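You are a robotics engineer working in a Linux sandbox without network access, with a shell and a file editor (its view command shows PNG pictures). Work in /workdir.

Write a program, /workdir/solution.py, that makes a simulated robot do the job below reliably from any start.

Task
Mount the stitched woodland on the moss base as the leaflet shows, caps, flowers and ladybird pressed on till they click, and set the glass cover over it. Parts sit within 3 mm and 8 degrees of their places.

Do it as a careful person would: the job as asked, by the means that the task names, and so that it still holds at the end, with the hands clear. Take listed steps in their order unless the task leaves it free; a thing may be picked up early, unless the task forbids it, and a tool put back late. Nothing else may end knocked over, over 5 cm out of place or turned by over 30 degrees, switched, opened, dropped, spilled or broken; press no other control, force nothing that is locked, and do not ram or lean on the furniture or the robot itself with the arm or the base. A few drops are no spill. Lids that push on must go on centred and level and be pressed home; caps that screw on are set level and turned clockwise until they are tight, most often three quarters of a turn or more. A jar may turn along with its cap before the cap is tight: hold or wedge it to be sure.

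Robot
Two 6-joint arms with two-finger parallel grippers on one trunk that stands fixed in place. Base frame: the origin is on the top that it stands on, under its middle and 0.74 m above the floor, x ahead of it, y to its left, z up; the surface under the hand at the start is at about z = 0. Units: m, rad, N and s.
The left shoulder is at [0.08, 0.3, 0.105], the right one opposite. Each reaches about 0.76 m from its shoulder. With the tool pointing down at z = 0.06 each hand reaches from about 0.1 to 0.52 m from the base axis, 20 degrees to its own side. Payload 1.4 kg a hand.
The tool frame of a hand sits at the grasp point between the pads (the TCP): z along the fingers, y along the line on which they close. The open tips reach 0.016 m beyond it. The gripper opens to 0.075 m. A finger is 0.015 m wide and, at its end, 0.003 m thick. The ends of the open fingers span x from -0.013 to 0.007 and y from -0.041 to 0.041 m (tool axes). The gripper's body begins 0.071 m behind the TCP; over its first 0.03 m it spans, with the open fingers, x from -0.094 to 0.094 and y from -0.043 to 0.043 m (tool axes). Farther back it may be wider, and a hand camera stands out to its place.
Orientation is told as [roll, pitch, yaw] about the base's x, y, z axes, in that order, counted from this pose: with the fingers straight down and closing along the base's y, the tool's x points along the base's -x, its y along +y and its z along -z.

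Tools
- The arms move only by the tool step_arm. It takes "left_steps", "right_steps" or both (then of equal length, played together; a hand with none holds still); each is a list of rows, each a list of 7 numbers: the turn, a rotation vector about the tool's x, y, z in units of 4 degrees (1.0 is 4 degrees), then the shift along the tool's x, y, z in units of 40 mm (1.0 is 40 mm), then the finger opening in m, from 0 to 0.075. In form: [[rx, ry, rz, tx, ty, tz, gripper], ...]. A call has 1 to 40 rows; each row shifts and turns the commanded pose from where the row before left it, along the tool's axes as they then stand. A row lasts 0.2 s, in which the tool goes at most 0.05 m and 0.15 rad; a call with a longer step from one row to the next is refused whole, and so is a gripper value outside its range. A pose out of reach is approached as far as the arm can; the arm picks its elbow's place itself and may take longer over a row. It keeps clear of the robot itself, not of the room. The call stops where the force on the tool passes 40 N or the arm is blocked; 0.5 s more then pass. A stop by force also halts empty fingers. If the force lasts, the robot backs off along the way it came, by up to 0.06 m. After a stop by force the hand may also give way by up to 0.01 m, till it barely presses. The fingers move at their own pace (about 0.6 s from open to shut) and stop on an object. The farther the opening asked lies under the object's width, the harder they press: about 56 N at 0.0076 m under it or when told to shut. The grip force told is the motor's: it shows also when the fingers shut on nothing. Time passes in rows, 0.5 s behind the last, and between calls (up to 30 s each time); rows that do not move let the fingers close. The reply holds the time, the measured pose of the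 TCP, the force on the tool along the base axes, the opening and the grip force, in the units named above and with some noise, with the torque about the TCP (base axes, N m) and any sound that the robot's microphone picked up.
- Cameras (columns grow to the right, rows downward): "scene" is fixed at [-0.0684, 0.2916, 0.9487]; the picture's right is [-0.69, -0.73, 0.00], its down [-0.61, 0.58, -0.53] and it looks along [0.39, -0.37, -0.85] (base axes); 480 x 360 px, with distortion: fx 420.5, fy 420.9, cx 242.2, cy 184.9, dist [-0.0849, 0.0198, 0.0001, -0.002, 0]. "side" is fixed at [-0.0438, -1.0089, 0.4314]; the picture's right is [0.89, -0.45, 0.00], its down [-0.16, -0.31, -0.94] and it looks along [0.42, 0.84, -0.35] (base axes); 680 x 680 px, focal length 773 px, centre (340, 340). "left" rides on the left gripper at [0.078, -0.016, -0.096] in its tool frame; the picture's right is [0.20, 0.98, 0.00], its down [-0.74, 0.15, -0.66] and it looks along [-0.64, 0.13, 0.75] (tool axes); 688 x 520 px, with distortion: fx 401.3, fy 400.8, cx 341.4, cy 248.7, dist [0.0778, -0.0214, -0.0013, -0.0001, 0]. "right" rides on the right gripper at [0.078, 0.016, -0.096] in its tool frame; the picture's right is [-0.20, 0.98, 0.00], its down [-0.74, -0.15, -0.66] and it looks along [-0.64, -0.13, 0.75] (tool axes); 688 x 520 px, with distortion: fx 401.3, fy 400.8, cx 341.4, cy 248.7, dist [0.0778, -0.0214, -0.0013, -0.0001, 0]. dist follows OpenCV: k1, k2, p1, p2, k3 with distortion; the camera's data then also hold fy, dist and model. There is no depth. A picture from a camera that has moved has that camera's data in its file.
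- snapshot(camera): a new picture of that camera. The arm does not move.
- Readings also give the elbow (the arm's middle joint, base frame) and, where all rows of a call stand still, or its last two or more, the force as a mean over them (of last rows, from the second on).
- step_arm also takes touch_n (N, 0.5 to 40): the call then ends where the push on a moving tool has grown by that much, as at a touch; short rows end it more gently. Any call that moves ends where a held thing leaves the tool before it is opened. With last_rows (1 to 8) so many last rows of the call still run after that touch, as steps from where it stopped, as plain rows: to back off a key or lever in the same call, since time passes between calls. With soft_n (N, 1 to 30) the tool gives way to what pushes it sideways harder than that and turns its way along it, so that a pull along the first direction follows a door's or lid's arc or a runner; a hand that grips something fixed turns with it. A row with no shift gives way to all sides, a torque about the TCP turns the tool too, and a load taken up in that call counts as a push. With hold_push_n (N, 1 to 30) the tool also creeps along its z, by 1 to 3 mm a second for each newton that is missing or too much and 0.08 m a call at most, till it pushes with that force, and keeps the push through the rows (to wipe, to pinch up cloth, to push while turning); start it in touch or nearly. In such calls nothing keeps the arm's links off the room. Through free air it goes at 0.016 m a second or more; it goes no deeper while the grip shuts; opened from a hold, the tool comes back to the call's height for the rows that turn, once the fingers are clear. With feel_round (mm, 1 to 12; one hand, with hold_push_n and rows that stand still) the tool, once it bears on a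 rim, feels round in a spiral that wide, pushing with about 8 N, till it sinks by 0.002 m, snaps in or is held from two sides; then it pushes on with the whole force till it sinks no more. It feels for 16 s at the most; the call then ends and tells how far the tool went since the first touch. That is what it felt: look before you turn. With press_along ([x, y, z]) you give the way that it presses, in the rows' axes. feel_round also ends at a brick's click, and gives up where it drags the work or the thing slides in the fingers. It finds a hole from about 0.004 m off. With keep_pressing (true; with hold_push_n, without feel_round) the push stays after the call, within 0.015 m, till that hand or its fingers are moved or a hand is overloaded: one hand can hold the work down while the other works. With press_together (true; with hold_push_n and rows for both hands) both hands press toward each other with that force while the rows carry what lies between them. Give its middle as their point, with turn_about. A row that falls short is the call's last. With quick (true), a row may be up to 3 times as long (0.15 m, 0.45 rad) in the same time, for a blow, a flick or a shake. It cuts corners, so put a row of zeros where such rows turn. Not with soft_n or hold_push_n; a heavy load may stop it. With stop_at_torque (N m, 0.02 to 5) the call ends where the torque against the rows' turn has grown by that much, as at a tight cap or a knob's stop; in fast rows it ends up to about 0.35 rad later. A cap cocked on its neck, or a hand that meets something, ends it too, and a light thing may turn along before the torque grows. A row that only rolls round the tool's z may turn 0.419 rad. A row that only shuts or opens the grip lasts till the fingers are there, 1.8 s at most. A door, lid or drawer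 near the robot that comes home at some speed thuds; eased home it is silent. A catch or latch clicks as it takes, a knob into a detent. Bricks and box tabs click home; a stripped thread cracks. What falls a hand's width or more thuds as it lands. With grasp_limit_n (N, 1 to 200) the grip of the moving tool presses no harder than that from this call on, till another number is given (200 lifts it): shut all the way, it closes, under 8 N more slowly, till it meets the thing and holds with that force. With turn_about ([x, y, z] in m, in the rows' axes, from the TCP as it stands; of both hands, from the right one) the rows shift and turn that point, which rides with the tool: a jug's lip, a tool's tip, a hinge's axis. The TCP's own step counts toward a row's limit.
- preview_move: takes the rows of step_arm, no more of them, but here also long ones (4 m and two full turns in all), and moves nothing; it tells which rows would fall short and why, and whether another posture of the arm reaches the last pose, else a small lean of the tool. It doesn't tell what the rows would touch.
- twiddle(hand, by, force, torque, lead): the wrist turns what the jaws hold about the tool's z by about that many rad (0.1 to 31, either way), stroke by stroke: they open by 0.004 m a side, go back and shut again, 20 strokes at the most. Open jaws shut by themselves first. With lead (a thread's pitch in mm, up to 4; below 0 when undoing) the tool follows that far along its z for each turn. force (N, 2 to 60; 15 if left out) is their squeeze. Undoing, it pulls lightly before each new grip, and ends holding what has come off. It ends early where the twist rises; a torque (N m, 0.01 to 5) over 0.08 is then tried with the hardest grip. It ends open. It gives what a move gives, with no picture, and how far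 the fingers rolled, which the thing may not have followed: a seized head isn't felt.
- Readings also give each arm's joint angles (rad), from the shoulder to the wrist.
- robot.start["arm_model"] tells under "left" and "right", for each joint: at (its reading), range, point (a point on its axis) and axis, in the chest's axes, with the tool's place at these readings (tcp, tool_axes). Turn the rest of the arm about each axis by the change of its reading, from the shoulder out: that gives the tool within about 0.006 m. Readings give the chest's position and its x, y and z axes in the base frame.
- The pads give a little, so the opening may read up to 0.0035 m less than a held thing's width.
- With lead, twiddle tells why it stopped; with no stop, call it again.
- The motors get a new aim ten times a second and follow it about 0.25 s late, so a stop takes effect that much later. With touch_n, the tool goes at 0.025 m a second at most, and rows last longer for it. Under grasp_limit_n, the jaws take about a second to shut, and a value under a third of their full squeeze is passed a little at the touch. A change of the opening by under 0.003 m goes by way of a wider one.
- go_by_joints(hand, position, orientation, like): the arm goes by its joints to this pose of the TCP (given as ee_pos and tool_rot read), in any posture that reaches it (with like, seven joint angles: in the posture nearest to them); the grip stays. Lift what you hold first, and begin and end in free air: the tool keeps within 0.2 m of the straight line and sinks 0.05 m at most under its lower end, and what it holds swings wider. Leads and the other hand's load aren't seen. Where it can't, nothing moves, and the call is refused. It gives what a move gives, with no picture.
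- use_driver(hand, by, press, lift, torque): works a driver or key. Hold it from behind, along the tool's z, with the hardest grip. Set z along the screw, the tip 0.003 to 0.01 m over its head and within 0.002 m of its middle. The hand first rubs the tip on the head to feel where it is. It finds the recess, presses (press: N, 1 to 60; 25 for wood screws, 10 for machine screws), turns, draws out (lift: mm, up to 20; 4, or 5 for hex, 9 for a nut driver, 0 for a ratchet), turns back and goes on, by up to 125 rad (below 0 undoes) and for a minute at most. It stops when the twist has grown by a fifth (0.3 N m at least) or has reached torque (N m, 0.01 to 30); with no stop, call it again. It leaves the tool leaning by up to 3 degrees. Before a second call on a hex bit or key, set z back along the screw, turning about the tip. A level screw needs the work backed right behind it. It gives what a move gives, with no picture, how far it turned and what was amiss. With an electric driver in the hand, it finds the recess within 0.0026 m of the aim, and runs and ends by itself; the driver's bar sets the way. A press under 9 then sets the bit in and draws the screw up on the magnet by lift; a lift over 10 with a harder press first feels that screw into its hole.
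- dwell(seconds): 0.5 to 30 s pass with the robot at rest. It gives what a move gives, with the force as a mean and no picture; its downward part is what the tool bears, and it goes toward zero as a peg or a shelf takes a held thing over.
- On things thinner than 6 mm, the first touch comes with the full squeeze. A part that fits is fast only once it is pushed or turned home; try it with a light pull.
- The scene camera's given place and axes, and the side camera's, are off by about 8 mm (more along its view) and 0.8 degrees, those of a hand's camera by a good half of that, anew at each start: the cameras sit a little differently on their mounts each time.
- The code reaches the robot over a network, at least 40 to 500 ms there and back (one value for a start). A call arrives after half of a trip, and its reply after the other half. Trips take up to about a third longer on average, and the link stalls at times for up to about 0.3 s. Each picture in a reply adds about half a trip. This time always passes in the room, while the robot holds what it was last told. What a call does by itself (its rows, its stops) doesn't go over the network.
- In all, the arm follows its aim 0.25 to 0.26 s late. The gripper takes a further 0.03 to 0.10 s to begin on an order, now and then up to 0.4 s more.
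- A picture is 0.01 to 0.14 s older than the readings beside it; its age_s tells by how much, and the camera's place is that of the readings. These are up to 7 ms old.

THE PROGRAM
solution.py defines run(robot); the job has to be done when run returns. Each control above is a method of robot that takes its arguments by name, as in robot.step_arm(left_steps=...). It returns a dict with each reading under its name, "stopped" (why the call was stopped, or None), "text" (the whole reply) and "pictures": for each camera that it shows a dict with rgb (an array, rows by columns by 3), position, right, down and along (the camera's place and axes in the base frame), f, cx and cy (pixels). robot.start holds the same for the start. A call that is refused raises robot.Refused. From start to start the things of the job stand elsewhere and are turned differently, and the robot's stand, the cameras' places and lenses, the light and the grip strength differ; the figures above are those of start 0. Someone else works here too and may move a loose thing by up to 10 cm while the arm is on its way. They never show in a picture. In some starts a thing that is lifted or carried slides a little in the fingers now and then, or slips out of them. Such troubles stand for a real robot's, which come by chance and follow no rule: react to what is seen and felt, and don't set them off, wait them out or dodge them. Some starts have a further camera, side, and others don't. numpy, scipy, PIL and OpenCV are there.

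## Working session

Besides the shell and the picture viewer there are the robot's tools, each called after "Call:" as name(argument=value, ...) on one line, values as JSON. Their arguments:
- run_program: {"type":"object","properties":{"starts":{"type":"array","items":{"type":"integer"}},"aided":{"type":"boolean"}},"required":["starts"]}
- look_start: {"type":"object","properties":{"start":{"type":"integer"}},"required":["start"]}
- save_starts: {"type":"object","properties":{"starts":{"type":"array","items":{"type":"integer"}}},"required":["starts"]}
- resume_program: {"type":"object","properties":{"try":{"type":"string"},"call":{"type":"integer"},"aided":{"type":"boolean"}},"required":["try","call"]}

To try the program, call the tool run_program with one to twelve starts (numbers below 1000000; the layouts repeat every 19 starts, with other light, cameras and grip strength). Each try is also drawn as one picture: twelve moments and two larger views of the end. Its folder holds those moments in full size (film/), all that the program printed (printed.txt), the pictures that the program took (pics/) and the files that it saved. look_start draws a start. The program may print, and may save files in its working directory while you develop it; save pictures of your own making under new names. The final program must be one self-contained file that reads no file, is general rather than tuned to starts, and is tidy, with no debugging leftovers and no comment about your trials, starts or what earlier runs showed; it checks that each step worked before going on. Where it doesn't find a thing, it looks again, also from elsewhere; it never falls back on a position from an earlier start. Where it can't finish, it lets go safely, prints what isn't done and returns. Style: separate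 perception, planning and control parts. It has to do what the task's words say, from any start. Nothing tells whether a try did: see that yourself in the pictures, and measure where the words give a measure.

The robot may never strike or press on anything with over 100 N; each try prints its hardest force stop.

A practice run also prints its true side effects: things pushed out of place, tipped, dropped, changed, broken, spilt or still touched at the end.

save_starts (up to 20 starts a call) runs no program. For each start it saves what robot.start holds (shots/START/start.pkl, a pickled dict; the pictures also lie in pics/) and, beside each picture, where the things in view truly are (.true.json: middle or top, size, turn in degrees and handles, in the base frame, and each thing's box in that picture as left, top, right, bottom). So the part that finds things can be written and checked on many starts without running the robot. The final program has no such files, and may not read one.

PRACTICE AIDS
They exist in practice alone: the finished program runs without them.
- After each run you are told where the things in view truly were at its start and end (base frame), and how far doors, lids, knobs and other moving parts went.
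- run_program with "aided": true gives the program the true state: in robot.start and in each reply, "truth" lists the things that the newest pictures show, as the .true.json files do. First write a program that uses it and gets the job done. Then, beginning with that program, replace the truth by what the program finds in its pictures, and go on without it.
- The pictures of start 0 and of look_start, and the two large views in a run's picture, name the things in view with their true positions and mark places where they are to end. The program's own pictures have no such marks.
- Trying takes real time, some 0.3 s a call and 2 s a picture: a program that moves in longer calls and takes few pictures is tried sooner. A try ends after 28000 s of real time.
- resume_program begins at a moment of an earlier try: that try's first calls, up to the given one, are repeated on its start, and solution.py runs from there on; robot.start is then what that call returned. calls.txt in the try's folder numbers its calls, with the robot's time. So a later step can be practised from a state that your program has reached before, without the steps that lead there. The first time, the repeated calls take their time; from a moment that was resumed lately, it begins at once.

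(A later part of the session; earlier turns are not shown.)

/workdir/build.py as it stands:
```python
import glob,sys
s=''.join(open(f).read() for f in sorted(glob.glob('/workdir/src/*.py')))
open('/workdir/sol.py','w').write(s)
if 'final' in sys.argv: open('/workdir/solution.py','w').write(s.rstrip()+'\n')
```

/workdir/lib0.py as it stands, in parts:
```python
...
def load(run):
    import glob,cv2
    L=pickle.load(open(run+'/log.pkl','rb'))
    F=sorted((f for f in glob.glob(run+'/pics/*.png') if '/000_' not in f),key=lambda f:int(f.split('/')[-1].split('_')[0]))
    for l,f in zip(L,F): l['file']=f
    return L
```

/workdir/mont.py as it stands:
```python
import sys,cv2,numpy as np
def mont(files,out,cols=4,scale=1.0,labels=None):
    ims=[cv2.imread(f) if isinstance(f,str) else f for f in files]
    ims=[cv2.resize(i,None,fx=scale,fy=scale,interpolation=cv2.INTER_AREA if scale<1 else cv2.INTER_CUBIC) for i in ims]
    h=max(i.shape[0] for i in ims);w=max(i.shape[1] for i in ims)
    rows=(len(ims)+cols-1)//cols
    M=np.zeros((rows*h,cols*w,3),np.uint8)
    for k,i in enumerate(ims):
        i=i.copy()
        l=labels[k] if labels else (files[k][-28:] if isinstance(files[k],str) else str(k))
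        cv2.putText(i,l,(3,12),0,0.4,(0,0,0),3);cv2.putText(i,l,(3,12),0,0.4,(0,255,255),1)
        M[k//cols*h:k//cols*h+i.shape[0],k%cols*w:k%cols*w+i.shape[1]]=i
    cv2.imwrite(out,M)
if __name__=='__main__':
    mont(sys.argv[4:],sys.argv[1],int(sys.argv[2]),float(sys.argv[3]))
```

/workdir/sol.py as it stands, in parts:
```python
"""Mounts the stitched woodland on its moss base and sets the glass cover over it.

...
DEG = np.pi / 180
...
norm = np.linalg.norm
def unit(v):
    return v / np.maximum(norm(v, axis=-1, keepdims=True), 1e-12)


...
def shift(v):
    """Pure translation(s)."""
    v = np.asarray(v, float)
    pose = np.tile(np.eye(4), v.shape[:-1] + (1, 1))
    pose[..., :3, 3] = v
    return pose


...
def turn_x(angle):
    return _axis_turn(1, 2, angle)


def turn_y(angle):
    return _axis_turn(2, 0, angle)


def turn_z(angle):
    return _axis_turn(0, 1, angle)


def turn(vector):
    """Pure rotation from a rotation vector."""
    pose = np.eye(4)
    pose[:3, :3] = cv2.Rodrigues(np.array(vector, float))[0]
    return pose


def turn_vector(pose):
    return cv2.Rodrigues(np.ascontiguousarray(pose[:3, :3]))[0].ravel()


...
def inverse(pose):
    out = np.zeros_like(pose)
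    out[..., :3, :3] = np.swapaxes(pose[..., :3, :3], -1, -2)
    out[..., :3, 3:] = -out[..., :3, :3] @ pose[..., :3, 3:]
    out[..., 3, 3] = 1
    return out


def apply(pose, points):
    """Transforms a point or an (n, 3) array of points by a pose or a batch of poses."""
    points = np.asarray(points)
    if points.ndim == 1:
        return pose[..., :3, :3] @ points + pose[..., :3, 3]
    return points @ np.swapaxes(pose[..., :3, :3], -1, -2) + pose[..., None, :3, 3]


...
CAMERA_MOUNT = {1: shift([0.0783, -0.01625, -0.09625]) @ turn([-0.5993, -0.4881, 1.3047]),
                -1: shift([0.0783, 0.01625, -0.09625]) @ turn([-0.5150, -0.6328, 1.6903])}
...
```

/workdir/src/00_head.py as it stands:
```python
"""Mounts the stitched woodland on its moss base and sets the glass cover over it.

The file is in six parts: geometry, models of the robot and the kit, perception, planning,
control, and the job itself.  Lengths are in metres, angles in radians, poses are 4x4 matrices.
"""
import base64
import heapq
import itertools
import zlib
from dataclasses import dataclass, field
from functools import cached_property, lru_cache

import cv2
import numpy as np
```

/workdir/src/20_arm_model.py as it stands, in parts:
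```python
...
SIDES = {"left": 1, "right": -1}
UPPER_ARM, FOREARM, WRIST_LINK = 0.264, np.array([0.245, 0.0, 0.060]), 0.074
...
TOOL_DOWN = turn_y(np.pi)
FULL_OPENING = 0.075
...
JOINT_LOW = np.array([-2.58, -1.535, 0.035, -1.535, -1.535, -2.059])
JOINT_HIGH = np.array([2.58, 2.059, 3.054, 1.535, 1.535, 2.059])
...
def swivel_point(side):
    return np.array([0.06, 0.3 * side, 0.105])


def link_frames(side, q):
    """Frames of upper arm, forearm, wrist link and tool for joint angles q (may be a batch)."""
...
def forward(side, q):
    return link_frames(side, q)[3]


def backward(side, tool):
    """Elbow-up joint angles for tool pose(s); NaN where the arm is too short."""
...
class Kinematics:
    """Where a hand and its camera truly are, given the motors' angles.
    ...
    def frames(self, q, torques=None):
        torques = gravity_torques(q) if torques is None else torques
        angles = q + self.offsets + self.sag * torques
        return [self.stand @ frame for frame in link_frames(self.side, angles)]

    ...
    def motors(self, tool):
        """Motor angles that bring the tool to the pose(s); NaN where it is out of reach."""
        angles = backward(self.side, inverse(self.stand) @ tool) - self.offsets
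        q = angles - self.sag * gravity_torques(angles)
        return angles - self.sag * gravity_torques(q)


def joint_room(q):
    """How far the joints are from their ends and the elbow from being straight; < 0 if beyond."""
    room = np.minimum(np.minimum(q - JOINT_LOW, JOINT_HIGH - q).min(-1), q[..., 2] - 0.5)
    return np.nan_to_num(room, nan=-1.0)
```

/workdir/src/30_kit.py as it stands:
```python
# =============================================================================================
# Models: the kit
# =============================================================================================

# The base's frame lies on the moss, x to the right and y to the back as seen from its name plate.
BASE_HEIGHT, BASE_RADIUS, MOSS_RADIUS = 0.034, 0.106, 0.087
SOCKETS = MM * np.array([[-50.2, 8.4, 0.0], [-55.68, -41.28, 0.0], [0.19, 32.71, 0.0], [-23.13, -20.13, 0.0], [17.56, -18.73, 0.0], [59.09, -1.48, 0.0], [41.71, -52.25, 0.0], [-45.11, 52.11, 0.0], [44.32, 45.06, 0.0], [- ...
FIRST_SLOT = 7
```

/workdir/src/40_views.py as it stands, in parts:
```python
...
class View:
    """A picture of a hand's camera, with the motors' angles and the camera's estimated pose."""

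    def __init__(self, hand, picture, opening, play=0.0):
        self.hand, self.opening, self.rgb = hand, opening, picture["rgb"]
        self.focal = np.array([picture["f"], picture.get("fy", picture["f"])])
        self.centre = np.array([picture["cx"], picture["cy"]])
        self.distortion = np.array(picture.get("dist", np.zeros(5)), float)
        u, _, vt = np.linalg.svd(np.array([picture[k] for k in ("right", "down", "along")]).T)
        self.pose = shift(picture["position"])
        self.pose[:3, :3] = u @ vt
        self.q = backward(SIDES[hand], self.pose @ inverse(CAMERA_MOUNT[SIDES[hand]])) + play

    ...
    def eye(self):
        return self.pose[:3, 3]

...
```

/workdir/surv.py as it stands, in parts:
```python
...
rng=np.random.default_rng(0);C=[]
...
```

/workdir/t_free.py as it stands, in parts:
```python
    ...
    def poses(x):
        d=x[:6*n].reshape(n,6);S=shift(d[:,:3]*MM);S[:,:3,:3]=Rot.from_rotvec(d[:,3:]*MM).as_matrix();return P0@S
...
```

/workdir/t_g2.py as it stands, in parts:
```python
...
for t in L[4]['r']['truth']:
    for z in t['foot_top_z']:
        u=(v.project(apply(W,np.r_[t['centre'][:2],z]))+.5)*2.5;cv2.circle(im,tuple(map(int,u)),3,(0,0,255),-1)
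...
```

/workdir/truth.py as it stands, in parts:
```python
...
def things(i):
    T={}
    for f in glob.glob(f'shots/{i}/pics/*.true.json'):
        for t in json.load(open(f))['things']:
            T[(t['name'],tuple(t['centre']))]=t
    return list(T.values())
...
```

View /workdir/v/a.png

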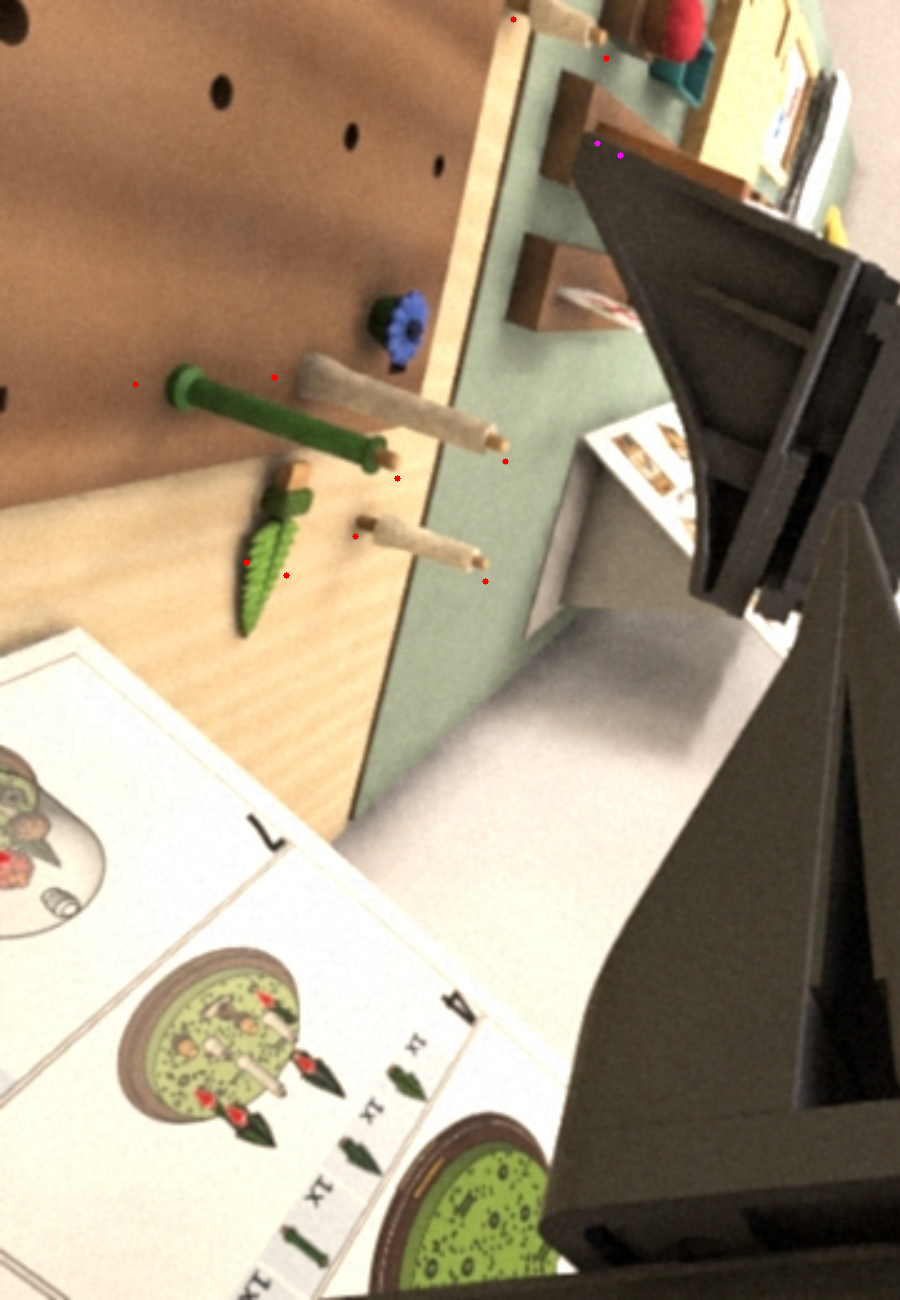

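```bash
cd /workdir && python3 - <<'EOF'
s=open('src/20_arm_model.py').read()
a=s.index('def joint_room')
s=s[:a]+'''def joint_room(q):
    """How far the joints are from their ends and from singular postures; negative if beyond."""
    wrist = apply(link_frames(1, q)[2], X * WRIST_LINK) - swivel_point(1)
    outward = wrist[..., 0] * np.cos(q[..., 0]) + wrist[..., 1] * np.sin(q[..., 0])
    room = np.minimum(q - JOINT_LOW, JOINT_HIGH - q).min(-1)
    return np.nan_to_num(np.minimum(room, np.minimum(q[..., 2] - 0.5, 4 * outward - 0.2)), nan=-1.0)


def jacobian(side, q, point):
    """How a point given in the tool's frame moves with each joint."""
    moved = apply(forward(side, q + np.eye(6) * 1e-5), point)
    return (moved - apply(forward(side, q), point)).T / 1e-5


# The robot's bulk, as balls (x, y, z, radius).  A finger's y counts from its gripping face.
FINGER_BALLS = MM * np.array([
    [5, 1.6, 14.5, 1.7], [-2, 1.6, 14.5, 1.7], [4, 2.5, 7, 2.7], [-2, 2.5, 7, 2.7],
    [-8, 2.5, 7, 2.7], [3, 3.5, -2, 3.7], [-6, 3.5, -2, 3.7], [-15, 3.5, -2, 3.7],
    [2, 4.5, -13, 5], [-11, 4.5, -13, 5], [-24, 4.5, -13, 5], [0, 7, -26, 7.5], [-16, 7, -26, 7.5],
    [-33, 7, -26, 7.5], [-3, 11, -42, 11], [-24, 11, -42, 11], [-46, 11, -42, 11],
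    [-4, 15, -60, 15], [-32, 15, -60, 15], [-60, 15, -54, 15], [-86, 15, -60, 15]])
PALM_BALLS = MM * np.array(
    [[x, y, -78, 18] for x in (-8, -44, -82) for y in (-33, -11, 11, 33)]
    + [[-44, 0, z, 35] for z in (-105, -135, -166, -195)]
    + [[x, 0, -119, 13] for x in (0, 20, 40, 60)])
LINK_BALLS = (np.array([[0, 0, z, 0.05] for z in np.linspace(0.06, UPPER_ARM, 5)]),
              np.array([[x, 0, FOREARM[2], 0.046] for x in np.linspace(0.03, FOREARM[0], 6)]),
              np.array([[0.03, 0, 0.035, 0.04], [0.065, 0, 0.075, 0.048]]))


def hand_balls(side, opening):
    finger = FINGER_BALLS + [0, opening / 2, 0, 0]
    camera = [0.086, -0.016 * side, -0.107, 0.024]
    return np.vstack([finger, finger * [1, -1, 1, 1], PALM_BALLS, camera])


def placed(pose, balls):
    """Balls moved by a pose or by a batch of poses."""
    centres = apply(pose, balls[:, :3])
    return np.concatenate([centres, np.broadcast_to(balls[:, 3:], centres.shape[:-1] + (1,))], -1)


def ball_gaps(balls, others):
    """For each of the balls, its gap to the nearest of the others."""
    squares = (np.sum(balls[..., :3] ** 2, -1)[..., None] + np.sum(others[:, :3] ** 2, -1)
               - 2 * balls[..., :3] @ others[:, :3].T)
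    return (np.sqrt(np.maximum(squares, 0)) - others[:, 3]).min(-1) - balls[..., 3]


'''
open('src/20_arm_model.py','w').write(s)
s=open('src/00_head.py').read()
s=s.replace("import numpy as np\n","import numpy as np\nfrom scipy.ndimage import distance_transform_edt\nfrom scipy.sparse.csgraph import dijkstra\n")
open('src/00_head.py','w').write(s)
EOF
cat > src/35_scene.py <<'EOF'
# =============================================================================================
# Models: the scene as it is believed to be
# =============================================================================================

# The raster on which things that are not of the kit are mapped.
CLUTTER_CORNER, CLUTTER_PITCH, CLUTTER_CELLS = np.array([-0.2, -1.1, 0.0]), 0.01, (115, 220, 45)


@dataclass(eq=False)
class Hand:
    """The state of one arm."""
    name: str
    kinematics: Kinematics
    q: np.ndarray = None
    opening: float = FULL_OPENING
    load: Part = None
    hold: np.ndarray = None          # the load's pose in the tool's frame

    @property
    def side(self):
        return SIDES[self.name]

    @property
    def tool(self):
        return self.kinematics.tool(self.q)

    def balls(self, q):
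        """The bulk of hand, load and arm at the joint angles q (may be a batch)."""
        *links, tool = self.kinematics.frames(q)
        balls = [placed(tool, hand_balls(self.side, self.opening))]
        if self.load is not None:
            balls.append(placed(tool @ self.hold, self.load.shape.balls))
        return np.concatenate(balls + list(map(placed, links, LINK_BALLS)), -2)


def prism_distance(outside, above):
    """Distance to an upright solid, from how far points are outside its outline and over it."""
    return np.where((outside > 0) & (above > 0), np.hypot(outside, above),
                    np.maximum(outside, above))


class Scene:
    def __init__(self):
        self.hands = {name: Hand(name, Kinematics(side)) for name, side in SIDES.items()}
        self.parts = make_kit()
        self.base = None
        self.holder, self.holder_size = None, None
        self.clutter = None

    def other(self, hand):
        return self.hands["left" if hand.name == "right" else "right"]

    def resting(self):
        """The parts whose place is known and that no hand holds."""
        loads = [hand.load for hand in self.hands.values()]
        return [part for part in self.parts if part.pose is not None and part not in loads]

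    def set_clutter(self, heights):
        levels = np.arange(CLUTTER_CELLS[2]) * CLUTTER_PITCH
        free = levels >= heights[..., None]
        self.clutter = ((distance_transform_edt(free) - 1) * CLUTTER_PITCH).astype(np.float32)

    def outside_holder(self, points):
        local = abs(apply(inverse(self.holder), points)[..., :2]) - self.holder_size / 2
        return prism_distance(local[..., 0], local[..., 1])

    def ground_distance(self, points):
        """How far points are from the table, the base and the holder."""
        gap = z = points[..., 2]
        if self.base is not None:
            radius = norm(points[..., :2] - self.base[:2, 3], axis=-1)
            gap = np.minimum(gap, prism_distance(radius - MOSS_RADIUS, z - BASE_HEIGHT))
            gap = np.minimum(gap, prism_distance(radius - BASE_RADIUS, z - RIM_HEIGHT))
        if self.holder is not None:
            gap = np.minimum(gap, prism_distance(self.outside_holder(points), z - HOLDER_HEIGHT))
        return gap

    def fixed_distance(self, points):
        """How far points are from the ground, the robot's feet and mast, and the clutter."""
        x, y, z = np.moveaxis(points, -1, 0)
        feet = prism_distance(np.hypot(x - 0.06, abs(y) - 0.3) - 0.05, z - 0.10)
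        mast = np.hypot(x + 0.32 * np.maximum(z - 0.06, 0), y) - np.where(z < 0.08, 0.045, 0.035)
        gap = np.minimum(self.ground_distance(points), np.minimum(feet, mast))
        if self.clutter is not None:
            cells = np.rint((points - CLUTTER_CORNER) / CLUTTER_PITCH).astype(int)
            index = np.ravel_multi_index(np.moveaxis(cells, -1, 0), CLUTTER_CELLS, mode="clip")
            gap = np.minimum(gap, self.clutter.ravel()[index])
        return gap


EOF
cat > src/60_paths.py <<'EOF'
# =============================================================================================
# Planning: free space, paths and points of view
# =============================================================================================

JOINT_MARGIN = 0.05
TRAVEL_GAP = 0.02
JOINT_LEVERS = np.array([0.45, 0.45, 0.35, 0.26, 0.2, 0.14])


class Trouble(Exception):
    """A step could not be planned, or did not turn out as planned."""


class Space:
    """The room that one hand, in the given state, has among everything else."""

    def __init__(self, scene, hand, ignore=(), other="as it stands"):
        self.scene, self.hand = scene, hand
        self.groups = [placed(part.pose, part.shape.balls) for part in scene.resting()
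                       if part not in ignore]
        other = scene.other(hand) if other == "as it stands" else other
        if other is not None:
            balls = other.balls(other.q)
            links = sum(map(len, LINK_BALLS))
            self.groups += [balls[:-links], balls[-links:] + [0, 0, 0, 0.01]]
        self.bounds = []
        for group in self.groups:
            middle = (group[:, :3].min(0) + group[:, :3].max(0)) / 2
            self.bounds.append((middle, np.max(norm(group[:, :3] - middle, axis=1) + group[:, 3])))

    def gaps(self, balls):
        """For each ball, its gap to the nearest obstacle; exact up to a few centimetres."""
        flat = balls.reshape(-1, 4)
        gaps = self.scene.fixed_distance(flat[:, :3]) - flat[:, 3]
        centres, reach = flat[:, :3].copy(), flat[:, 3] + 1.5 * TRAVEL_GAP
        squares = np.sum(centres ** 2, 1)
        for group, (middle, radius) in zip(self.groups, self.bounds):
            near = np.flatnonzero(squares - centres @ (2 * middle) + middle @ middle
                                  < (radius + reach) ** 2)
            for some in np.array_split(near, 1 + len(near) // 4000):
                gaps[some] = np.minimum(gaps[some], ball_gaps(flat[some], group))
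        return gaps.reshape(balls.shape[:-1])

    def clearance(self, postures):
        """The arm's least gap to anything for each row of joint angles; -1 if out of range."""
        result = np.full(len(postures), -1.0)
        valid = np.flatnonzero(joint_room(postures) > 0)
        for some in np.array_split(valid, 1 + len(valid) // 300):
            if len(some):
                result[some] = self.gaps(self.hand.balls(postures[some])).min(-1)
        return result

    def postures(self, tools):
        """Joint angles for the tool poses, NaN where they come too near the joints' ends."""
        q = self.hand.kinematics.motors(tools)
        return np.where((joint_room(q) > JOINT_MARGIN)[..., None], q, np.nan)


def plan_path(space, goal, rng):
    """Corners of a path in joint space from where the hand is to the goal (a lazy roadmap)."""
    ends = np.array([space.hand.q, goal])
    ends[0] = np.clip(ends[0], JOINT_LOW + 0.002, JOINT_HIGH - 0.002)
    end_gaps = space.clearance(ends)

    def passable(a, b, wanted):
        way = np.linspace(a, b, 3 + int(abs(b - a) @ JOINT_LEVERS / 0.02))
        from_ends = norm((way[:, None] - ends) * JOINT_LEVERS, axis=-1)
        needed = np.minimum(wanted, (end_gaps - 2 * MM + 0.08 * from_ends).min(1))
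        return bool(np.all(space.clearance(way) >= needed))

    if passable(*ends, TRAVEL_GAP):
        return [goal]
    for count, spread, wanted in ((60, 0.3, TRAVEL_GAP), (150, 0.5, TRAVEL_GAP),
                                  (200, 0.6, TRAVEL_GAP / 2)):
        tools = space.hand.kinematics.tool(ends)
        backed = [shift(Z * up) @ tools @ shift(-Z * back)
                  for up, back in ((0.05, 0), (0.1, 0), (0, 0.05), (0, 0.1))]
        raised = [ends - [0, lift, bend, 0, 0, 0] for lift, bend in ((0.3, 0), (0, 0.4), (0.3, 0.4))]
        between = ends[0] + (ends[1] - ends[0]) * np.clip(rng.uniform(-0.3, 1.3, (count, 1)), 0, 1)
        scattered = between + rng.normal([0, -0.7, -0.5, 0, 0, 0], 1, (count, 6)) * spread
        nodes = np.vstack([space.postures(np.concatenate(backed)), *raised, scattered])
        nodes = nodes[joint_room(nodes) > JOINT_MARGIN]
        nodes = np.vstack([ends, nodes[space.clearance(nodes) > min(wanted, end_gaps.min())]])
        lengths = norm((nodes[:, None] - nodes) * JOINT_LEVERS, axis=-1) + 0.05
        checked = set()
        for _ in range(2 * count):
            before = dijkstra(lengths, indices=0, return_predecessors=True)[1]
            if before[1] < 0:
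                break
            route = [1]
            while route[0] != 0:
                route.insert(0, before[route[0]])
            for edge in zip(route, route[1:]):
                if edge not in checked and not passable(*nodes[list(edge)], wanted):
                    lengths[edge] = lengths[edge[::-1]] = np.inf
                    break
                checked.add(edge)
            else:
                return list(nodes[route[1:]])
    raise Trouble(f"no free way for the {space.hand.name} hand")


def hidden_share(eyes, targets, balls):
    """For each eye, the share of the target points that the balls hide from it."""
    hidden = np.zeros((len(targets), len(eyes)), bool)
    for row, target in zip(hidden, targets):
        lines, offsets = eyes - target, balls[:, :3] - target
        along = np.clip(unit(lines) @ offsets.T, 0, norm(lines, axis=1)[:, None])
        squares = np.sum(offsets ** 2, 1) - 2 * along * (unit(lines) @ offsets.T) + along ** 2
        row[:] = np.any(squares < (balls[:, 3] + 1.5 * MM) ** 2, 1)
    return hidden.mean(0)


def plan_looks(space, targets, liking, rng, distances=(0.14, 0.34), count=5000):
    """Postures from which the camera sees the target points, best first.

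    liking rates the vectors from the targets to the camera; higher is better.
    """
    hand, middle = space.hand, np.mean(targets, 0)
    around = (turn_z(rng.uniform(-np.pi, np.pi, count))
              @ turn_y(np.pi / 2 + np.arcsin(rng.uniform(0.05, 1, count)))
              @ shift(-Z * rng.uniform(*distances, (count, 1)))
              @ turn_z(rng.uniform(-np.pi, np.pi, count)))
    # The camera aims past the targets, which then show above the finger tips.
    cameras = shift(middle) @ around @ turn_x(-rng.uniform(0.15, 0.35, count))
    postures = space.postures(cameras @ inverse(hand.kinematics.mount))
    valid = ~np.isnan(postures[:, 0])
    eyes, postures = cameras[valid, :3, 3], postures[valid]
    score = liking(eyes - middle) - 0.3 * norm((postures - hand.q) * JOINT_LEVERS, axis=1)
    if space.groups:
        score -= 3 * hidden_share(eyes, targets, np.vstack(space.groups))
    for some in np.array_split(np.argsort(-score), 1 + len(score) // 40):
        yield from postures[some][space.clearance(postures[some]) > TRAVEL_GAP]


EOF
cat > src/70_arm.py <<'EOF'
# =============================================================================================
# Control: one arm
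# =============================================================================================

class Arm:
    """Moves one arm and keeps its Hand in the scene up to date.

    The joints are soft and have friction: each trails its aim by a dead band, and presses in
    proportion to how far the aim lies beyond that.
    """

    TRAIL_FORTH = np.array([4.2, 16, 10, 9, 11, 10]) * MM
    TRAIL_BACK = np.array([-4.5, -21, -17, -10, -11, -10]) * MM
    GEAR_PLAY = np.array([0.48, 0.05, 0.035, 0.045, 0.07, 0.13])     # as shares of the trail
    STIFFNESS = np.array([80, 80, 80, 10, 10, 10])                   # N m per rad

    def __init__(self, robot, scene, name, rng):
        self.robot, self.scene, self.name, self.rng = robot, scene, name, rng
        self.hand, self.side = scene.hands[name], SIDES[name]
        self.aim = self.motors = self.read_motors(robot.start)
        self.grip = float(np.clip(robot.start[f"{name}_width"], 0, FULL_OPENING))
        self.aim_known = False
        self.note(robot.start)

    def read_motors(self, reply):
        roll, pitch, yaw = reply[f"{self.name}_tool_rot"]
        return backward(self.side, shift(reply[f"{self.name}_ee_pos"])
                        @ turn_z(yaw) @ turn_y(pitch) @ turn_x(roll) @ TOOL_DOWN)

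    def note(self, reply):
        self.reply = reply
        self.motors = self.read_motors(reply)
        if reply.get("stopped"):
            self.aim, self.aim_known = self.motors, False
        self.hand.q = self.motors - self.GEAR_PLAY * self.trail
        self.hand.opening = reply[f"{self.name}_width"]

    @property
    def trail(self):
        return np.clip(self.aim - self.motors, 1.3 * self.TRAIL_BACK, 1.3 * self.TRAIL_FORTH)

    def send(self, aims, **options):
        """Plays joint aims, one a row.  Raises Trouble if the robot stops short."""
        for first in range(0, len(aims), 40):
            some = np.vstack([self.aim, *aims[first:first + 40]])
            tools = forward(self.side, some)
            rows = [[*map(float, turn_vector(step) / (4 * DEG)), *map(float, step[:3, 3] / 0.04),
                     self.grip] for step in inverse(tools[:-1]) @ tools[1:]]
            reply = self.robot.step_arm(**{f"{self.name}_steps": rows}, **options)
            self.aim = some[-1]
            self.note(reply)
            if reply.get("stopped"):
                raise Trouble(f"the {self.name} arm stopped: {reply['stopped']}")

    def fix_aim(self):
        """Gives the arm an absolute aim where it stands, as rows only ever change the aim."""
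        q, side = np.clip(self.motors, JOINT_LOW + 0.02, JOINT_HIGH - 0.02), self.side
        tool = forward(side, q)
        r = tool @ TOOL_DOWN
        angles = [np.arctan2(r[2, 1], r[2, 2]), -np.arcsin(r[2, 0]), np.arctan2(r[1, 0], r[0, 0])]
        like = [-side * q[0], q[1], 0, q[2], q[3], side * q[4] + np.pi / 2, -side * q[5]]
        try:
            reply = self.robot.go_by_joints(hand=self.name, position=tool[:3, 3].tolist(),
                                            orientation=list(map(float, angles)),
                                            like=list(map(float, like)))
        except self.robot.Refused:
            return
        self.aim, self.aim_known = q, True
        self.note(reply)

    def ramp(self, start, end, pace):
        """Joint aims from start to end, eased, no row being longer than the pace (m)."""
        tools = forward(self.side, np.linspace(start, end, 13))
        steps = inverse(tools[:-1]) @ tools[1:]
        length = 12 * max(max(norm(step[:3, 3]), norm(turn_vector(step)) / 3) for step in steps)
        count = int(length / pace) + 2
        speeds = np.minimum(np.minimum(np.arange(count), np.arange(count)[::-1]) + 1, 2)
        return list(start + (end - start) * (np.cumsum(speeds) / speeds.sum())[:, None])

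    def ahead(self, move):
        """How far the aim must lead each joint for it to make the move."""
        lead = np.where(move > 0, self.TRAIL_FORTH, self.TRAIL_BACK)
        return np.where(abs(move) > 1.5 * MM, lead, 0.8 * self.trail)

    def travel(self, goal, ignore=()):
        """Goes to the joint angles by a free way."""
        space = Space(self.scene, self.hand, ignore)
        if not self.aim_known and space.clearance(self.hand.q[None])[0] > 8 * MM:
            self.fix_aim()
        corners = [self.aim, *plan_path(space, goal, self.rng)]
        corners[-1] = goal + 0.7 * self.ahead(goal - corners[-2])
        pace = 0.04 if self.hand.load is None else 0.028
        self.send([aim for a, b in zip(corners, corners[1:]) for aim in [*self.ramp(a, b, pace), b]])

    def glide(self, tool, pace=6 * MM, force=(0, 0, 0)):
        """Moves the tool straight to the pose, where it may push with the force (N)."""
        start = self.hand.tool
        swing = turn_vector(inverse(start) @ tool)
        way = tool[:3, 3] - start[:3, 3]
        count = 2 + int(max(norm(way), norm(swing) / 6) / pace)
        shares = np.linspace(0, 1, count + 1)
        path = self.hand.kinematics.motors(np.array(
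            [shift(way * share) @ start @ turn(swing * share) for share in shares]))
        if np.isnan(path).any() or joint_room(path[-1]) < 0.005:
            raise Trouble(f"out of the {self.name} hand's reach")
        lead = np.array([self.ahead(move * count) for move in np.diff(path, axis=0)])
        push = jacobian(self.side, path[-1], np.zeros(3)).T @ force / self.STIFFNESS
        aims = path[1:] + lead * (1 + self.GEAR_PLAY) + push * shares[1:, None]
        self.send([self.motors + 0.8 * lead[0], *aims])

    def set_grip(self, opening, **options):
        self.grip = float(np.clip(opening, 0, FULL_OPENING))
        self.send([self.aim], **options)

    def look(self, wait=0.0):
        if wait:
            self.note(self.robot.dwell(seconds=wait))
        picture = self.robot.snapshot(camera=self.name)["pictures"][self.name]
        view = View(self.name, picture, self.hand.opening)
        self.motors = view.q
        self.hand.q = view.q = view.q - self.GEAR_PLAY * self.trail
        view.pose = self.hand.tool @ self.hand.kinematics.mount
        return view


EOF
sed -i 's/, opening, play=0.0):/, opening):/; s/\[SIDES\[hand\]\])) + play/[SIDES[hand]]))/' src/40_views.py
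cat surv.py; python3 - <<'EOF'
import lib0,numpy as np
from mont import mont
L=lib0.load('runs/006_start6')
mont([l['file'] for l in L if l['tag']=='survey'],'v/a.png',6,.46)
EOF
```

```text
from vis0 import *
L=load('runs/004_start4')
def mask(h):
    l=[l for l in L if l['h']==h and l['tag']=='grip'][3];im=cv2.imread(l['file']).max(2)
    return cv2.dilate((im<105).astype(np.uint8),np.ones((21,21)))==0,l['cam']
h='left';M,cd=mask(h);M[:10]=M[-10:]=0;M[:,:10]=M[:,-10:]=0
rr,aa=np.meshgrid(np.arange(.08,.72,.02),np.radians(np.arange(-100,101,5)))
X=np.stack([.06+rr*np.cos(aa),.3+rr*np.sin(aa),0*rr+.01],-1)
def cover(q):
    p,R=fk(h,q);c,Rc=camT(h);cam=Cam(cd,p+R@c,R@Rc);uv=cam.proj(X).round().astype(int);v=(X-cam.p)@cam.R
    i=(v[...,2]>.05)&(uv[...,0]>=0)&(uv[...,0]<688)&(uv[...,1]>=0)&(uv[...,1]<520)
    i&=M[uv[...,1].clip(0,519),uv[...,0].clip(0,687)]
    return i*np.clip((.62-np.linalg.norm(v,axis=2))/.15,0,1)
rng=np.random.default_rng(0);C=[]
while len(C)<1500:
    q=rng.uniform([0,-1.2,.5,.8,-1.1,-1.9],[0,.6,2.6,1.42,1.1,1.9]);S=body_spheres(h,q)
    if (S[:13,2]-S[:13,3]).min()<.215 or (np.hypot(S[:,0]-.06,S[:,1]-.3)+S[:,3]).max()>.44 or (S[:,0]-S[:,3]).min()<-.12: continue
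    if np.hypot(S[:13,0]-.06,S[:13,1]-.3).min()<.12: continue
    c=cover(q)
    if c.sum()<150: continue
    a0=-(c*aa).sum()/c.sum();a0=np.clip(a0,-.3,.3)
    C.append((q,a0,sum(cover(q+[a0+a,0,0,0,0,0]) for a in (-1.2,-.4,.4,1.2))))
def score(ks): t=sum(C[k][2] for k in ks);return (1-np.exp(-t*.8)).mean()
ks=[0,1,2]
for it in range(9): ks[it%3]=max(range(len(C)),key=lambda k:score(ks[:it%3]+[k]+ks[it%3+1:]))
for k in ks: print(C[k][0].round(2),round(C[k][1],2),fk(h,C[k][0])[0])
t=sum(C[k][2] for k in ks);print(score(ks));print('\n'.join(''.join(str(min(9,int(v+.5))) for v in r) for r in t.T[::2]))
```

View /workdir/v/a.png

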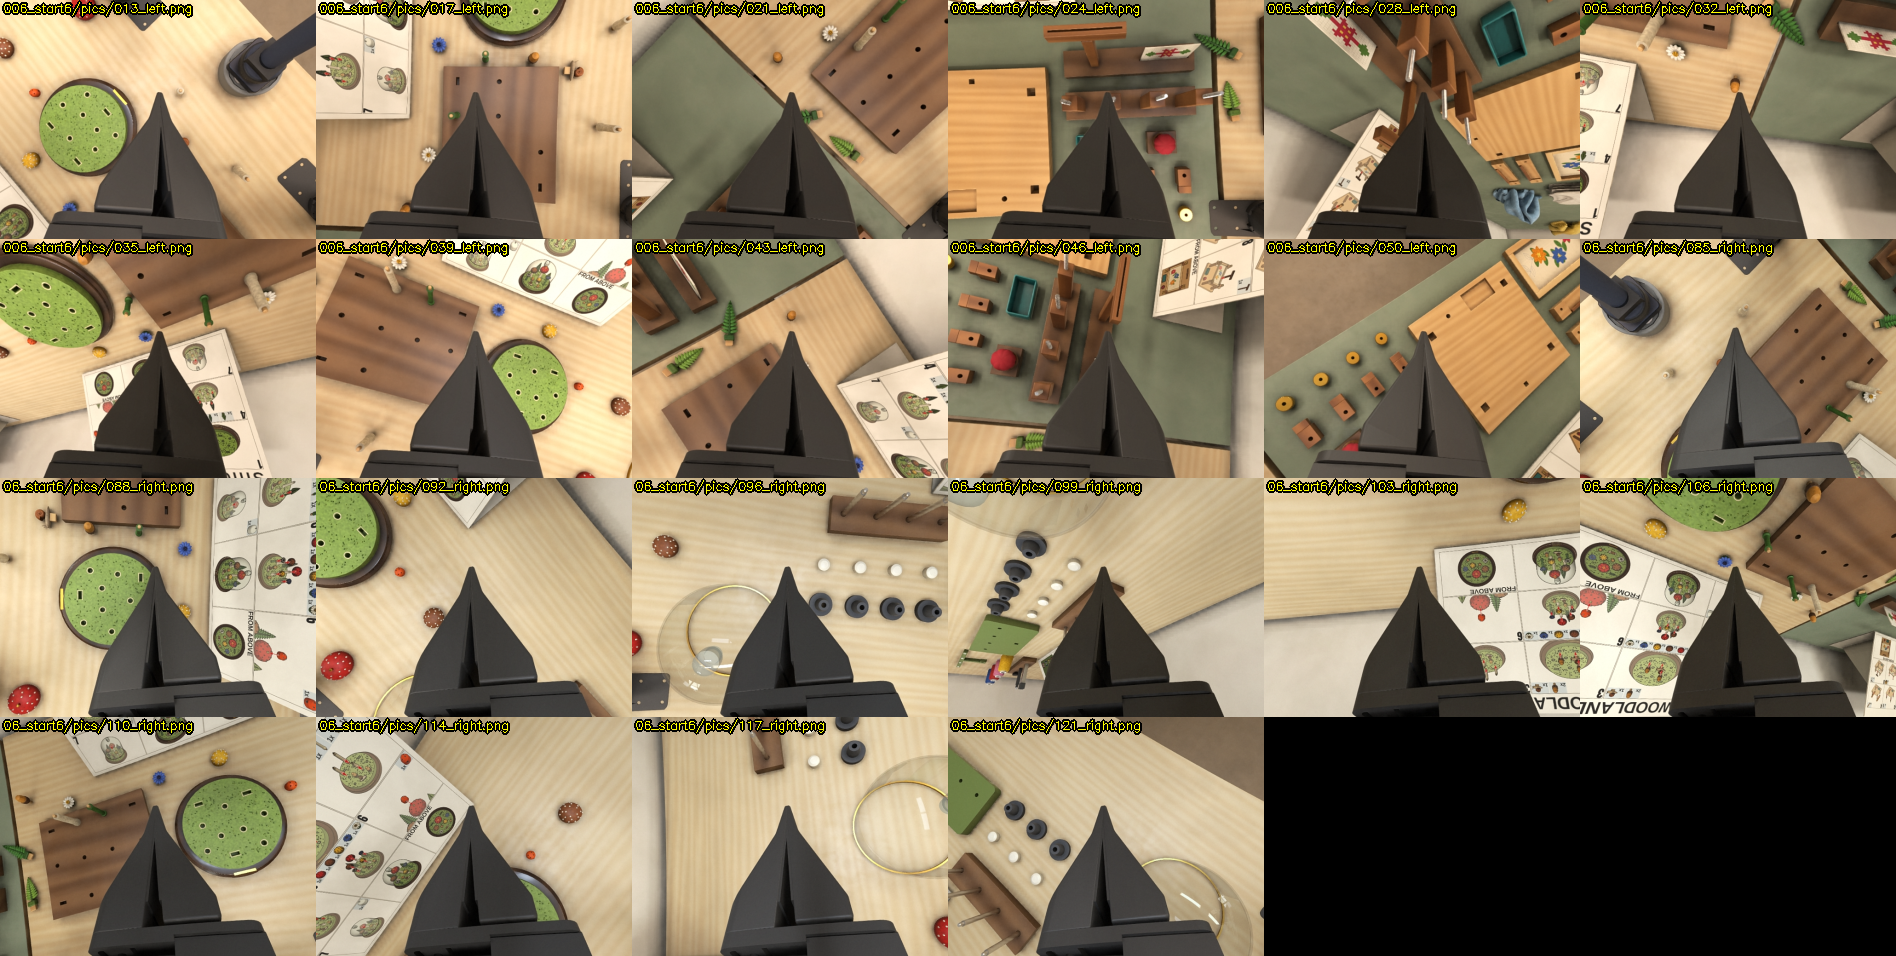

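```bash
cd /workdir && cat >> src/30_kit.py <<'EOF'
RIM_HEIGHT, HOLDER_HEIGHT = 0.026, 0.018


@dataclass(eq=False)
class Shape:
    balls: np.ndarray


@dataclass(eq=False)
class Part:
    name: str
    shape: Shape
    pose: np.ndarray = None


def make_kit():
    return []


EOF
cat > dev0.py <<'EOF'
import sys,os,re,pickle,time;sys.path.insert(0,'/workdir')
from sol import *
np.set_printoptions(precision=3,suppress=True,linewidth=200)
def startno(): return int(re.search(r'start(\d+)',os.getcwd()).group(1))
def rule_clutter(sy,floor=0.):
    x=CLUTTER_CORNER[0]+np.arange(CLUTTER_CELLS[0])[:,None]*.01;y=CLUTTER_CORNER[1]+np.arange(CLUTTER_CELLS[1])[None]*.01
    h=np.zeros(CLUTTER_CELLS[:2])+floor
    h=np.where((y<sy-.18)&(y>sy-.59),np.clip((x-.515)*1.45,floor,.26),h)
    h=np.where(((y>sy+.22)|(y<sy-.84))&(x>.13),.2,h)
    return np.where(x>.74,.45,h)
class Log:
    def __init__(s,robot): s.robot=robot;s.L=[];s.Refused=robot.Refused;s.start=robot.start;s.truth=robot.start.get('truth');s.n=0
    def __getattr__(s,k):
        def f(**a):
            s.n+=1;r=getattr(s.robot,k)(**a)
            if r.get('truth'): s.truth=r['truth']
            return r
        return f
    def add(s,v,tag,**k):
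        import copy;v=copy.copy(v);v.rgb=None;s.L.append(dict(v=v,tag=tag,n=s.n,truth=s.truth,**k));pickle.dump(s.L,open('log.pkl','wb'))
def load(run):
    import glob
    L=pickle.load(open(run+'/log.pkl','rb'))
    F=sorted((f for f in glob.glob(run+'/pics/*.png') if '/000_' not in f),key=lambda f:int(f.split('/')[-1].split('_')[0]))
    for l,f in zip(L,F): l['file']=f;l['v'].rgb=cv2.imread(f)[...,::-1].copy()
    return L
EOF
cat > solution.py <<'EOF'
import sys;sys.path.insert(0,'/workdir')
from dev0 import *
def run(robot):
    robot=Log(robot);n=startno();CC=pickle.load(open('/workdir/CC.pkl','rb'));C=CC['runs/006_start%d'%n]
    rng=np.random.default_rng(n);S=Scene();S.base=C.base
    for h in SIDES: S.hands[h].kinematics=C.arms[h]
    A={h:Arm(robot,S,h,rng) for h in SIDES}
    b=C.truth;W=C.base@inverse(shift([*b['centre'][:2],.034])@turn_z((b['yaw']-.4)*DEG))
    os.chdir('/workdir');cw=os.environ.get('PWD');import truth;T=truth.things(n);os.chdir(HERE)
    sy=[t for t in T if t['name']=='tall toadstool stalk'][0]['centre'][1]
    S.set_clutter(rule_clutter(sy,.02));S.holder=shift([.325,sy-.005,0]);S.holder_size=np.array([.23,.29])
    for t in T:
        if t['name']=='moss base': continue
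        c=apply(W,np.array(t['centre']));z0,z1=t['foot_top_z'];r=max(t['size'][:2])/2
        B=np.array([[0,0,z,r] for z in np.linspace(z0,max(z0,z1-r*.6),5)])
        if r>.05: B=np.array([[0,0,z,.1] for z in (0,.03,.075)]+[[0,0,.17,.025]]+[[.05*np.cos(a),.05*np.sin(a),.11,.045] for a in np.arange(8)*np.pi/4])
        p=Part(t['name'],Shape(B),shift([c[0],c[1],0]));p.c=c;p.t=t;S.parts.append(p)
    rest=lambda s:np.array([.9*s,-.3,1.0,1.3,0,0])
    for a in A.values():
        a.glide(shift(Z*.04)@a.hand.tool@turn_y(-.1),.02);a.set_grip(0);a.travel(rest(a.side))
    for p in S.parts:
        big=p.name=='glass cover'
        a=A['left' if p.c[1]>0 else 'right'];done=[]
        for k in range(3):
            t0=time.process_time();sp=Space(S,a.hand);g=sp.groups
            def lik(v): return -2*unit(v)[:,2]-4*norm(v,axis=1)-sum(.6*np.maximum(unit(v)@d,0)**3 for d in done)-3*hidden_share(v+p.c,[p.c],np.vstack(Space(S,a.hand,[p]).groups))
            for q in itertools.islice(plan_looks(sp,p.c[None],lik,rng,(.33,.4) if big else (.09,.22),8000),3):
                try: t1=time.process_time();a.travel(q)
                except Trouble as e: print(p.name,e);continue
                v=a.look(.5);done.append(unit(v.eye-p.c));robot.add(v,p.name,c=p.c,t=p.t,err=a.hand.q-q,cpu=(t1-t0,time.process_time()-t1));break
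        if p is S.parts[-1] or (S.parts[S.parts.index(p)+1].c[1]>0)!=(p.c[1]>0): a.travel(rest(a.side))
HERE=os.getcwd()
EOF
python3 build.py; cat > fake.py <<'EOF'
"""kinematic stand-in for the robot, to catch crashes early"""
from sol import *
class Fake:
    class Refused(Exception): pass
    def __init__(s):
        s.T={h:forward(k,np.array([0,.433,1.33,1.386,0,0])) for h,k in SIDES.items()};s.g={h:.075 for h in SIDES};s.start=s.rep();s.rows=0
    def rep(s):
        from scipy.spatial.transform import Rotation as Rot
        r={'stopped':None,'text':''}
        for h in SIDES: r[h+'_ee_pos']=s.T[h][:3,3].copy();r[h+'_tool_rot']=Rot.from_matrix((s.T[h]@TOOL_DOWN)[:3,:3]).as_euler('xyz');r[h+'_width']=s.g[h]
        return r
    def step_arm(s,**k):
        for h in SIDES:
            for r in k.get(h+'_steps',[]):
                r=np.array(r);assert norm(r[:3])*4*DEG<=.15 and norm(r[3:6])*.04<=.05,r
                s.T[h]=s.T[h]@shift(r[3:6]*.04)@turn(r[:3]*4*DEG);s.g[h]=r[6];s.rows+=1
        return s.rep()
    def go_by_joints(s,**k): return s.rep()
    def dwell(s,**k): return s.rep()
    def snapshot(s,camera):
        T=s.T[camera]@CAMERA_MOUNT[SIDES[camera]]
        return {'pictures':{camera:dict(rgb=np.zeros((520,688,3),np.uint8),position=T[:3,3],right=T[:3,0],down=T[:3,1],along=T[:3,2],f=401,cx=341,cy=248)}}
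EOF
mkdir -p tmp/x_start7 && cd tmp/x_start7 && time python3 -c "
import sys;sys.path.insert(0,'/workdir')
import fake,solution,pickle,numpy as np
f=fake.Fake();solution.run(f);print(f.rows)
L=pickle.load(open('log.pkl','rb'))
for l in L[::3]: d=l['v'].eye-l['c'];print(l['tag'],np.round(l['cpu'],2),np.linalg.norm(d).round(3),np.degrees(np.arcsin(d[2]/np.linalg.norm(d))).round())
"
```

```text
Traceback (most recent call last):
  File "<string>", line 4, in <module>
    f=fake.Fake();solution.run(f);print(f.rows)
                  ~~~~~~~~~~~~^^^
  File "/workdir/solution.py", line 20, in run
    a.glide(shift(Z*.04)@a.hand.tool@turn_y(-.1),.02);a.set_grip(0);a.travel(rest(a.side))
                                                                    ~~~~~~~~^^^^^^^^^^^^^^
  File "/workdir/sol.py", line 912, in travel
    corners = [self.aim, *plan_path(space, goal, self.rng)]
                          ~~~~~~~~~^^^^^^^^^^^^^^^^^^^^^^^
  File "/workdir/sol.py", line 787, in plan_path
    raise Trouble(f"no free way for the {space.hand.name} hand")
sol.Trouble: no free way for the left hand

real	0m0.995s
user	0m1.054s
sys	0m0.122s
```

```bash
cd /workdir && python3 -c "
from sol import *
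np.set_printoptions(precision=3,suppress=True)
for q in ([.9,-.3,1,1.3,0,0],[.9,-.3,1.3,1.3,0,0],[.6,-.2,1.25,1.35,0,0],[0,.1,1.35,1.42,0,0],[.6,-.4,1.6,1.0,0,0]):
  q=np.array(q);print(joint_room(q),forward(1,q)[:3,2:].T.ravel())
"; sed -i 's/\[.9\*s,-.3,1.0,1.3,0,0\]/[.7*s,-.3,1.35,1.3,0,0]/' solution.py; cd tmp/x_start7 && time python3 -c "
import sys;sys.path.insert(0,'/workdir')
import fake,solution,pickle,numpy as np
f=fake.Fake();solution.run(f);print(f.rows)
L=pickle.load(open('log.pkl','rb'))
for l in L[::3]: d=l['v'].eye-l['c'];print(l['tag'],np.round(l['cpu'],2),np.linalg.norm(d).round(3),np.degrees(np.arcsin(d[2]/np.linalg.norm(d))).round())
"
```

```text
0.23499999999999988 [ 0.565  0.712 -0.416  0.218  0.499  0.443]
0.23499999999999988 [ 0.464  0.584 -0.666  0.225  0.508  0.347]
0.18499999999999983 [ 0.557  0.381 -0.737  0.291  0.458  0.331]
0.11499999999999999 [ 0.268  0.    -0.963  0.364  0.3    0.213]
0.534521609226144 [ 0.667  0.457 -0.589  0.301  0.465  0.316]Traceback (most recent call last):
  File "<string>", line 4, in <module>
    f=fake.Fake();solution.run(f);print(f.rows)
                  ~~~~~~~~~~~~^^^
  File "/workdir/solution.py", line 20, in run
    a.glide(shift(Z*.04)@a.hand.tool@turn_y(-.1),.02);a.set_grip(0);a.travel(rest(a.side))
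                                                                    ~~~~~~~~^^^^^^^^^^^^^^
  File "/workdir/sol.py", line 912, in travel
    corners = [self.aim, *plan_path(space, goal, self.rng)]
                          ~~~~~~~~~^^^^^^^^^^^^^^^^^^^^^^^
  File "/workdir/sol.py", line 787, in plan_path
    raise Trouble(f"no free way for the {space.hand.name} hand")
sol.Trouble: no free way for the left hand

real	0m0.826s
user	0m0.932s
sys	0m0.080s
```

```bash
cd /workdir && sed -i 's/np.linspace(0.06, UPPER_ARM, 5)/np.linspace(0.12, UPPER_ARM, 4)/' src/20_arm_model.py && python3 build.py; cd tmp/x_start7 && time python3 -c "
import sys;sys.path.insert(0,'/workdir')
import fake,solution,pickle,numpy as np
f=fake.Fake();solution.run(f);print(f.rows)
L=pickle.load(open('log.pkl','rb'))
for l in L[::3]: d=l['v'].eye-l['c'];print(l['tag'],np.round(l['cpu'],2),np.linalg.norm(d).round(3),np.degrees(np.arcsin(d[2]/np.linalg.norm(d))).round())
"
```

```text
1114
stitched snail [0.18 0.02] 0.203 29.0
stitched acorn [0.08 0.03] 0.175 15.0
stitched acorn [0.2  0.08] 0.186 34.0
tall fern [0.11 0.03] 0.206 17.0
short fern [0.16 0.06] 0.204 20.0
short toadstool stalk [0.1  0.04] 0.167 15.0
medium toadstool stalk [0.08 0.05] 0.186 10.0
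tall toadstool stalk [0.09 0.07] 0.185 5.0
short flower stem [0.13 0.06] 0.171 21.0
tall flower stem [0.12 0.11] 0.163 6.0
toadstool cap [0.1  0.01] 0.147 20.0
toadstool cap [0.09 0.18] 0.163 17.0
toadstool cap [0.13 0.05] 0.185 22.0
flower head [0.18 0.02] 0.176 27.0
real	0m6.054s
user	0m10.000s
sys	0m0.116s
```

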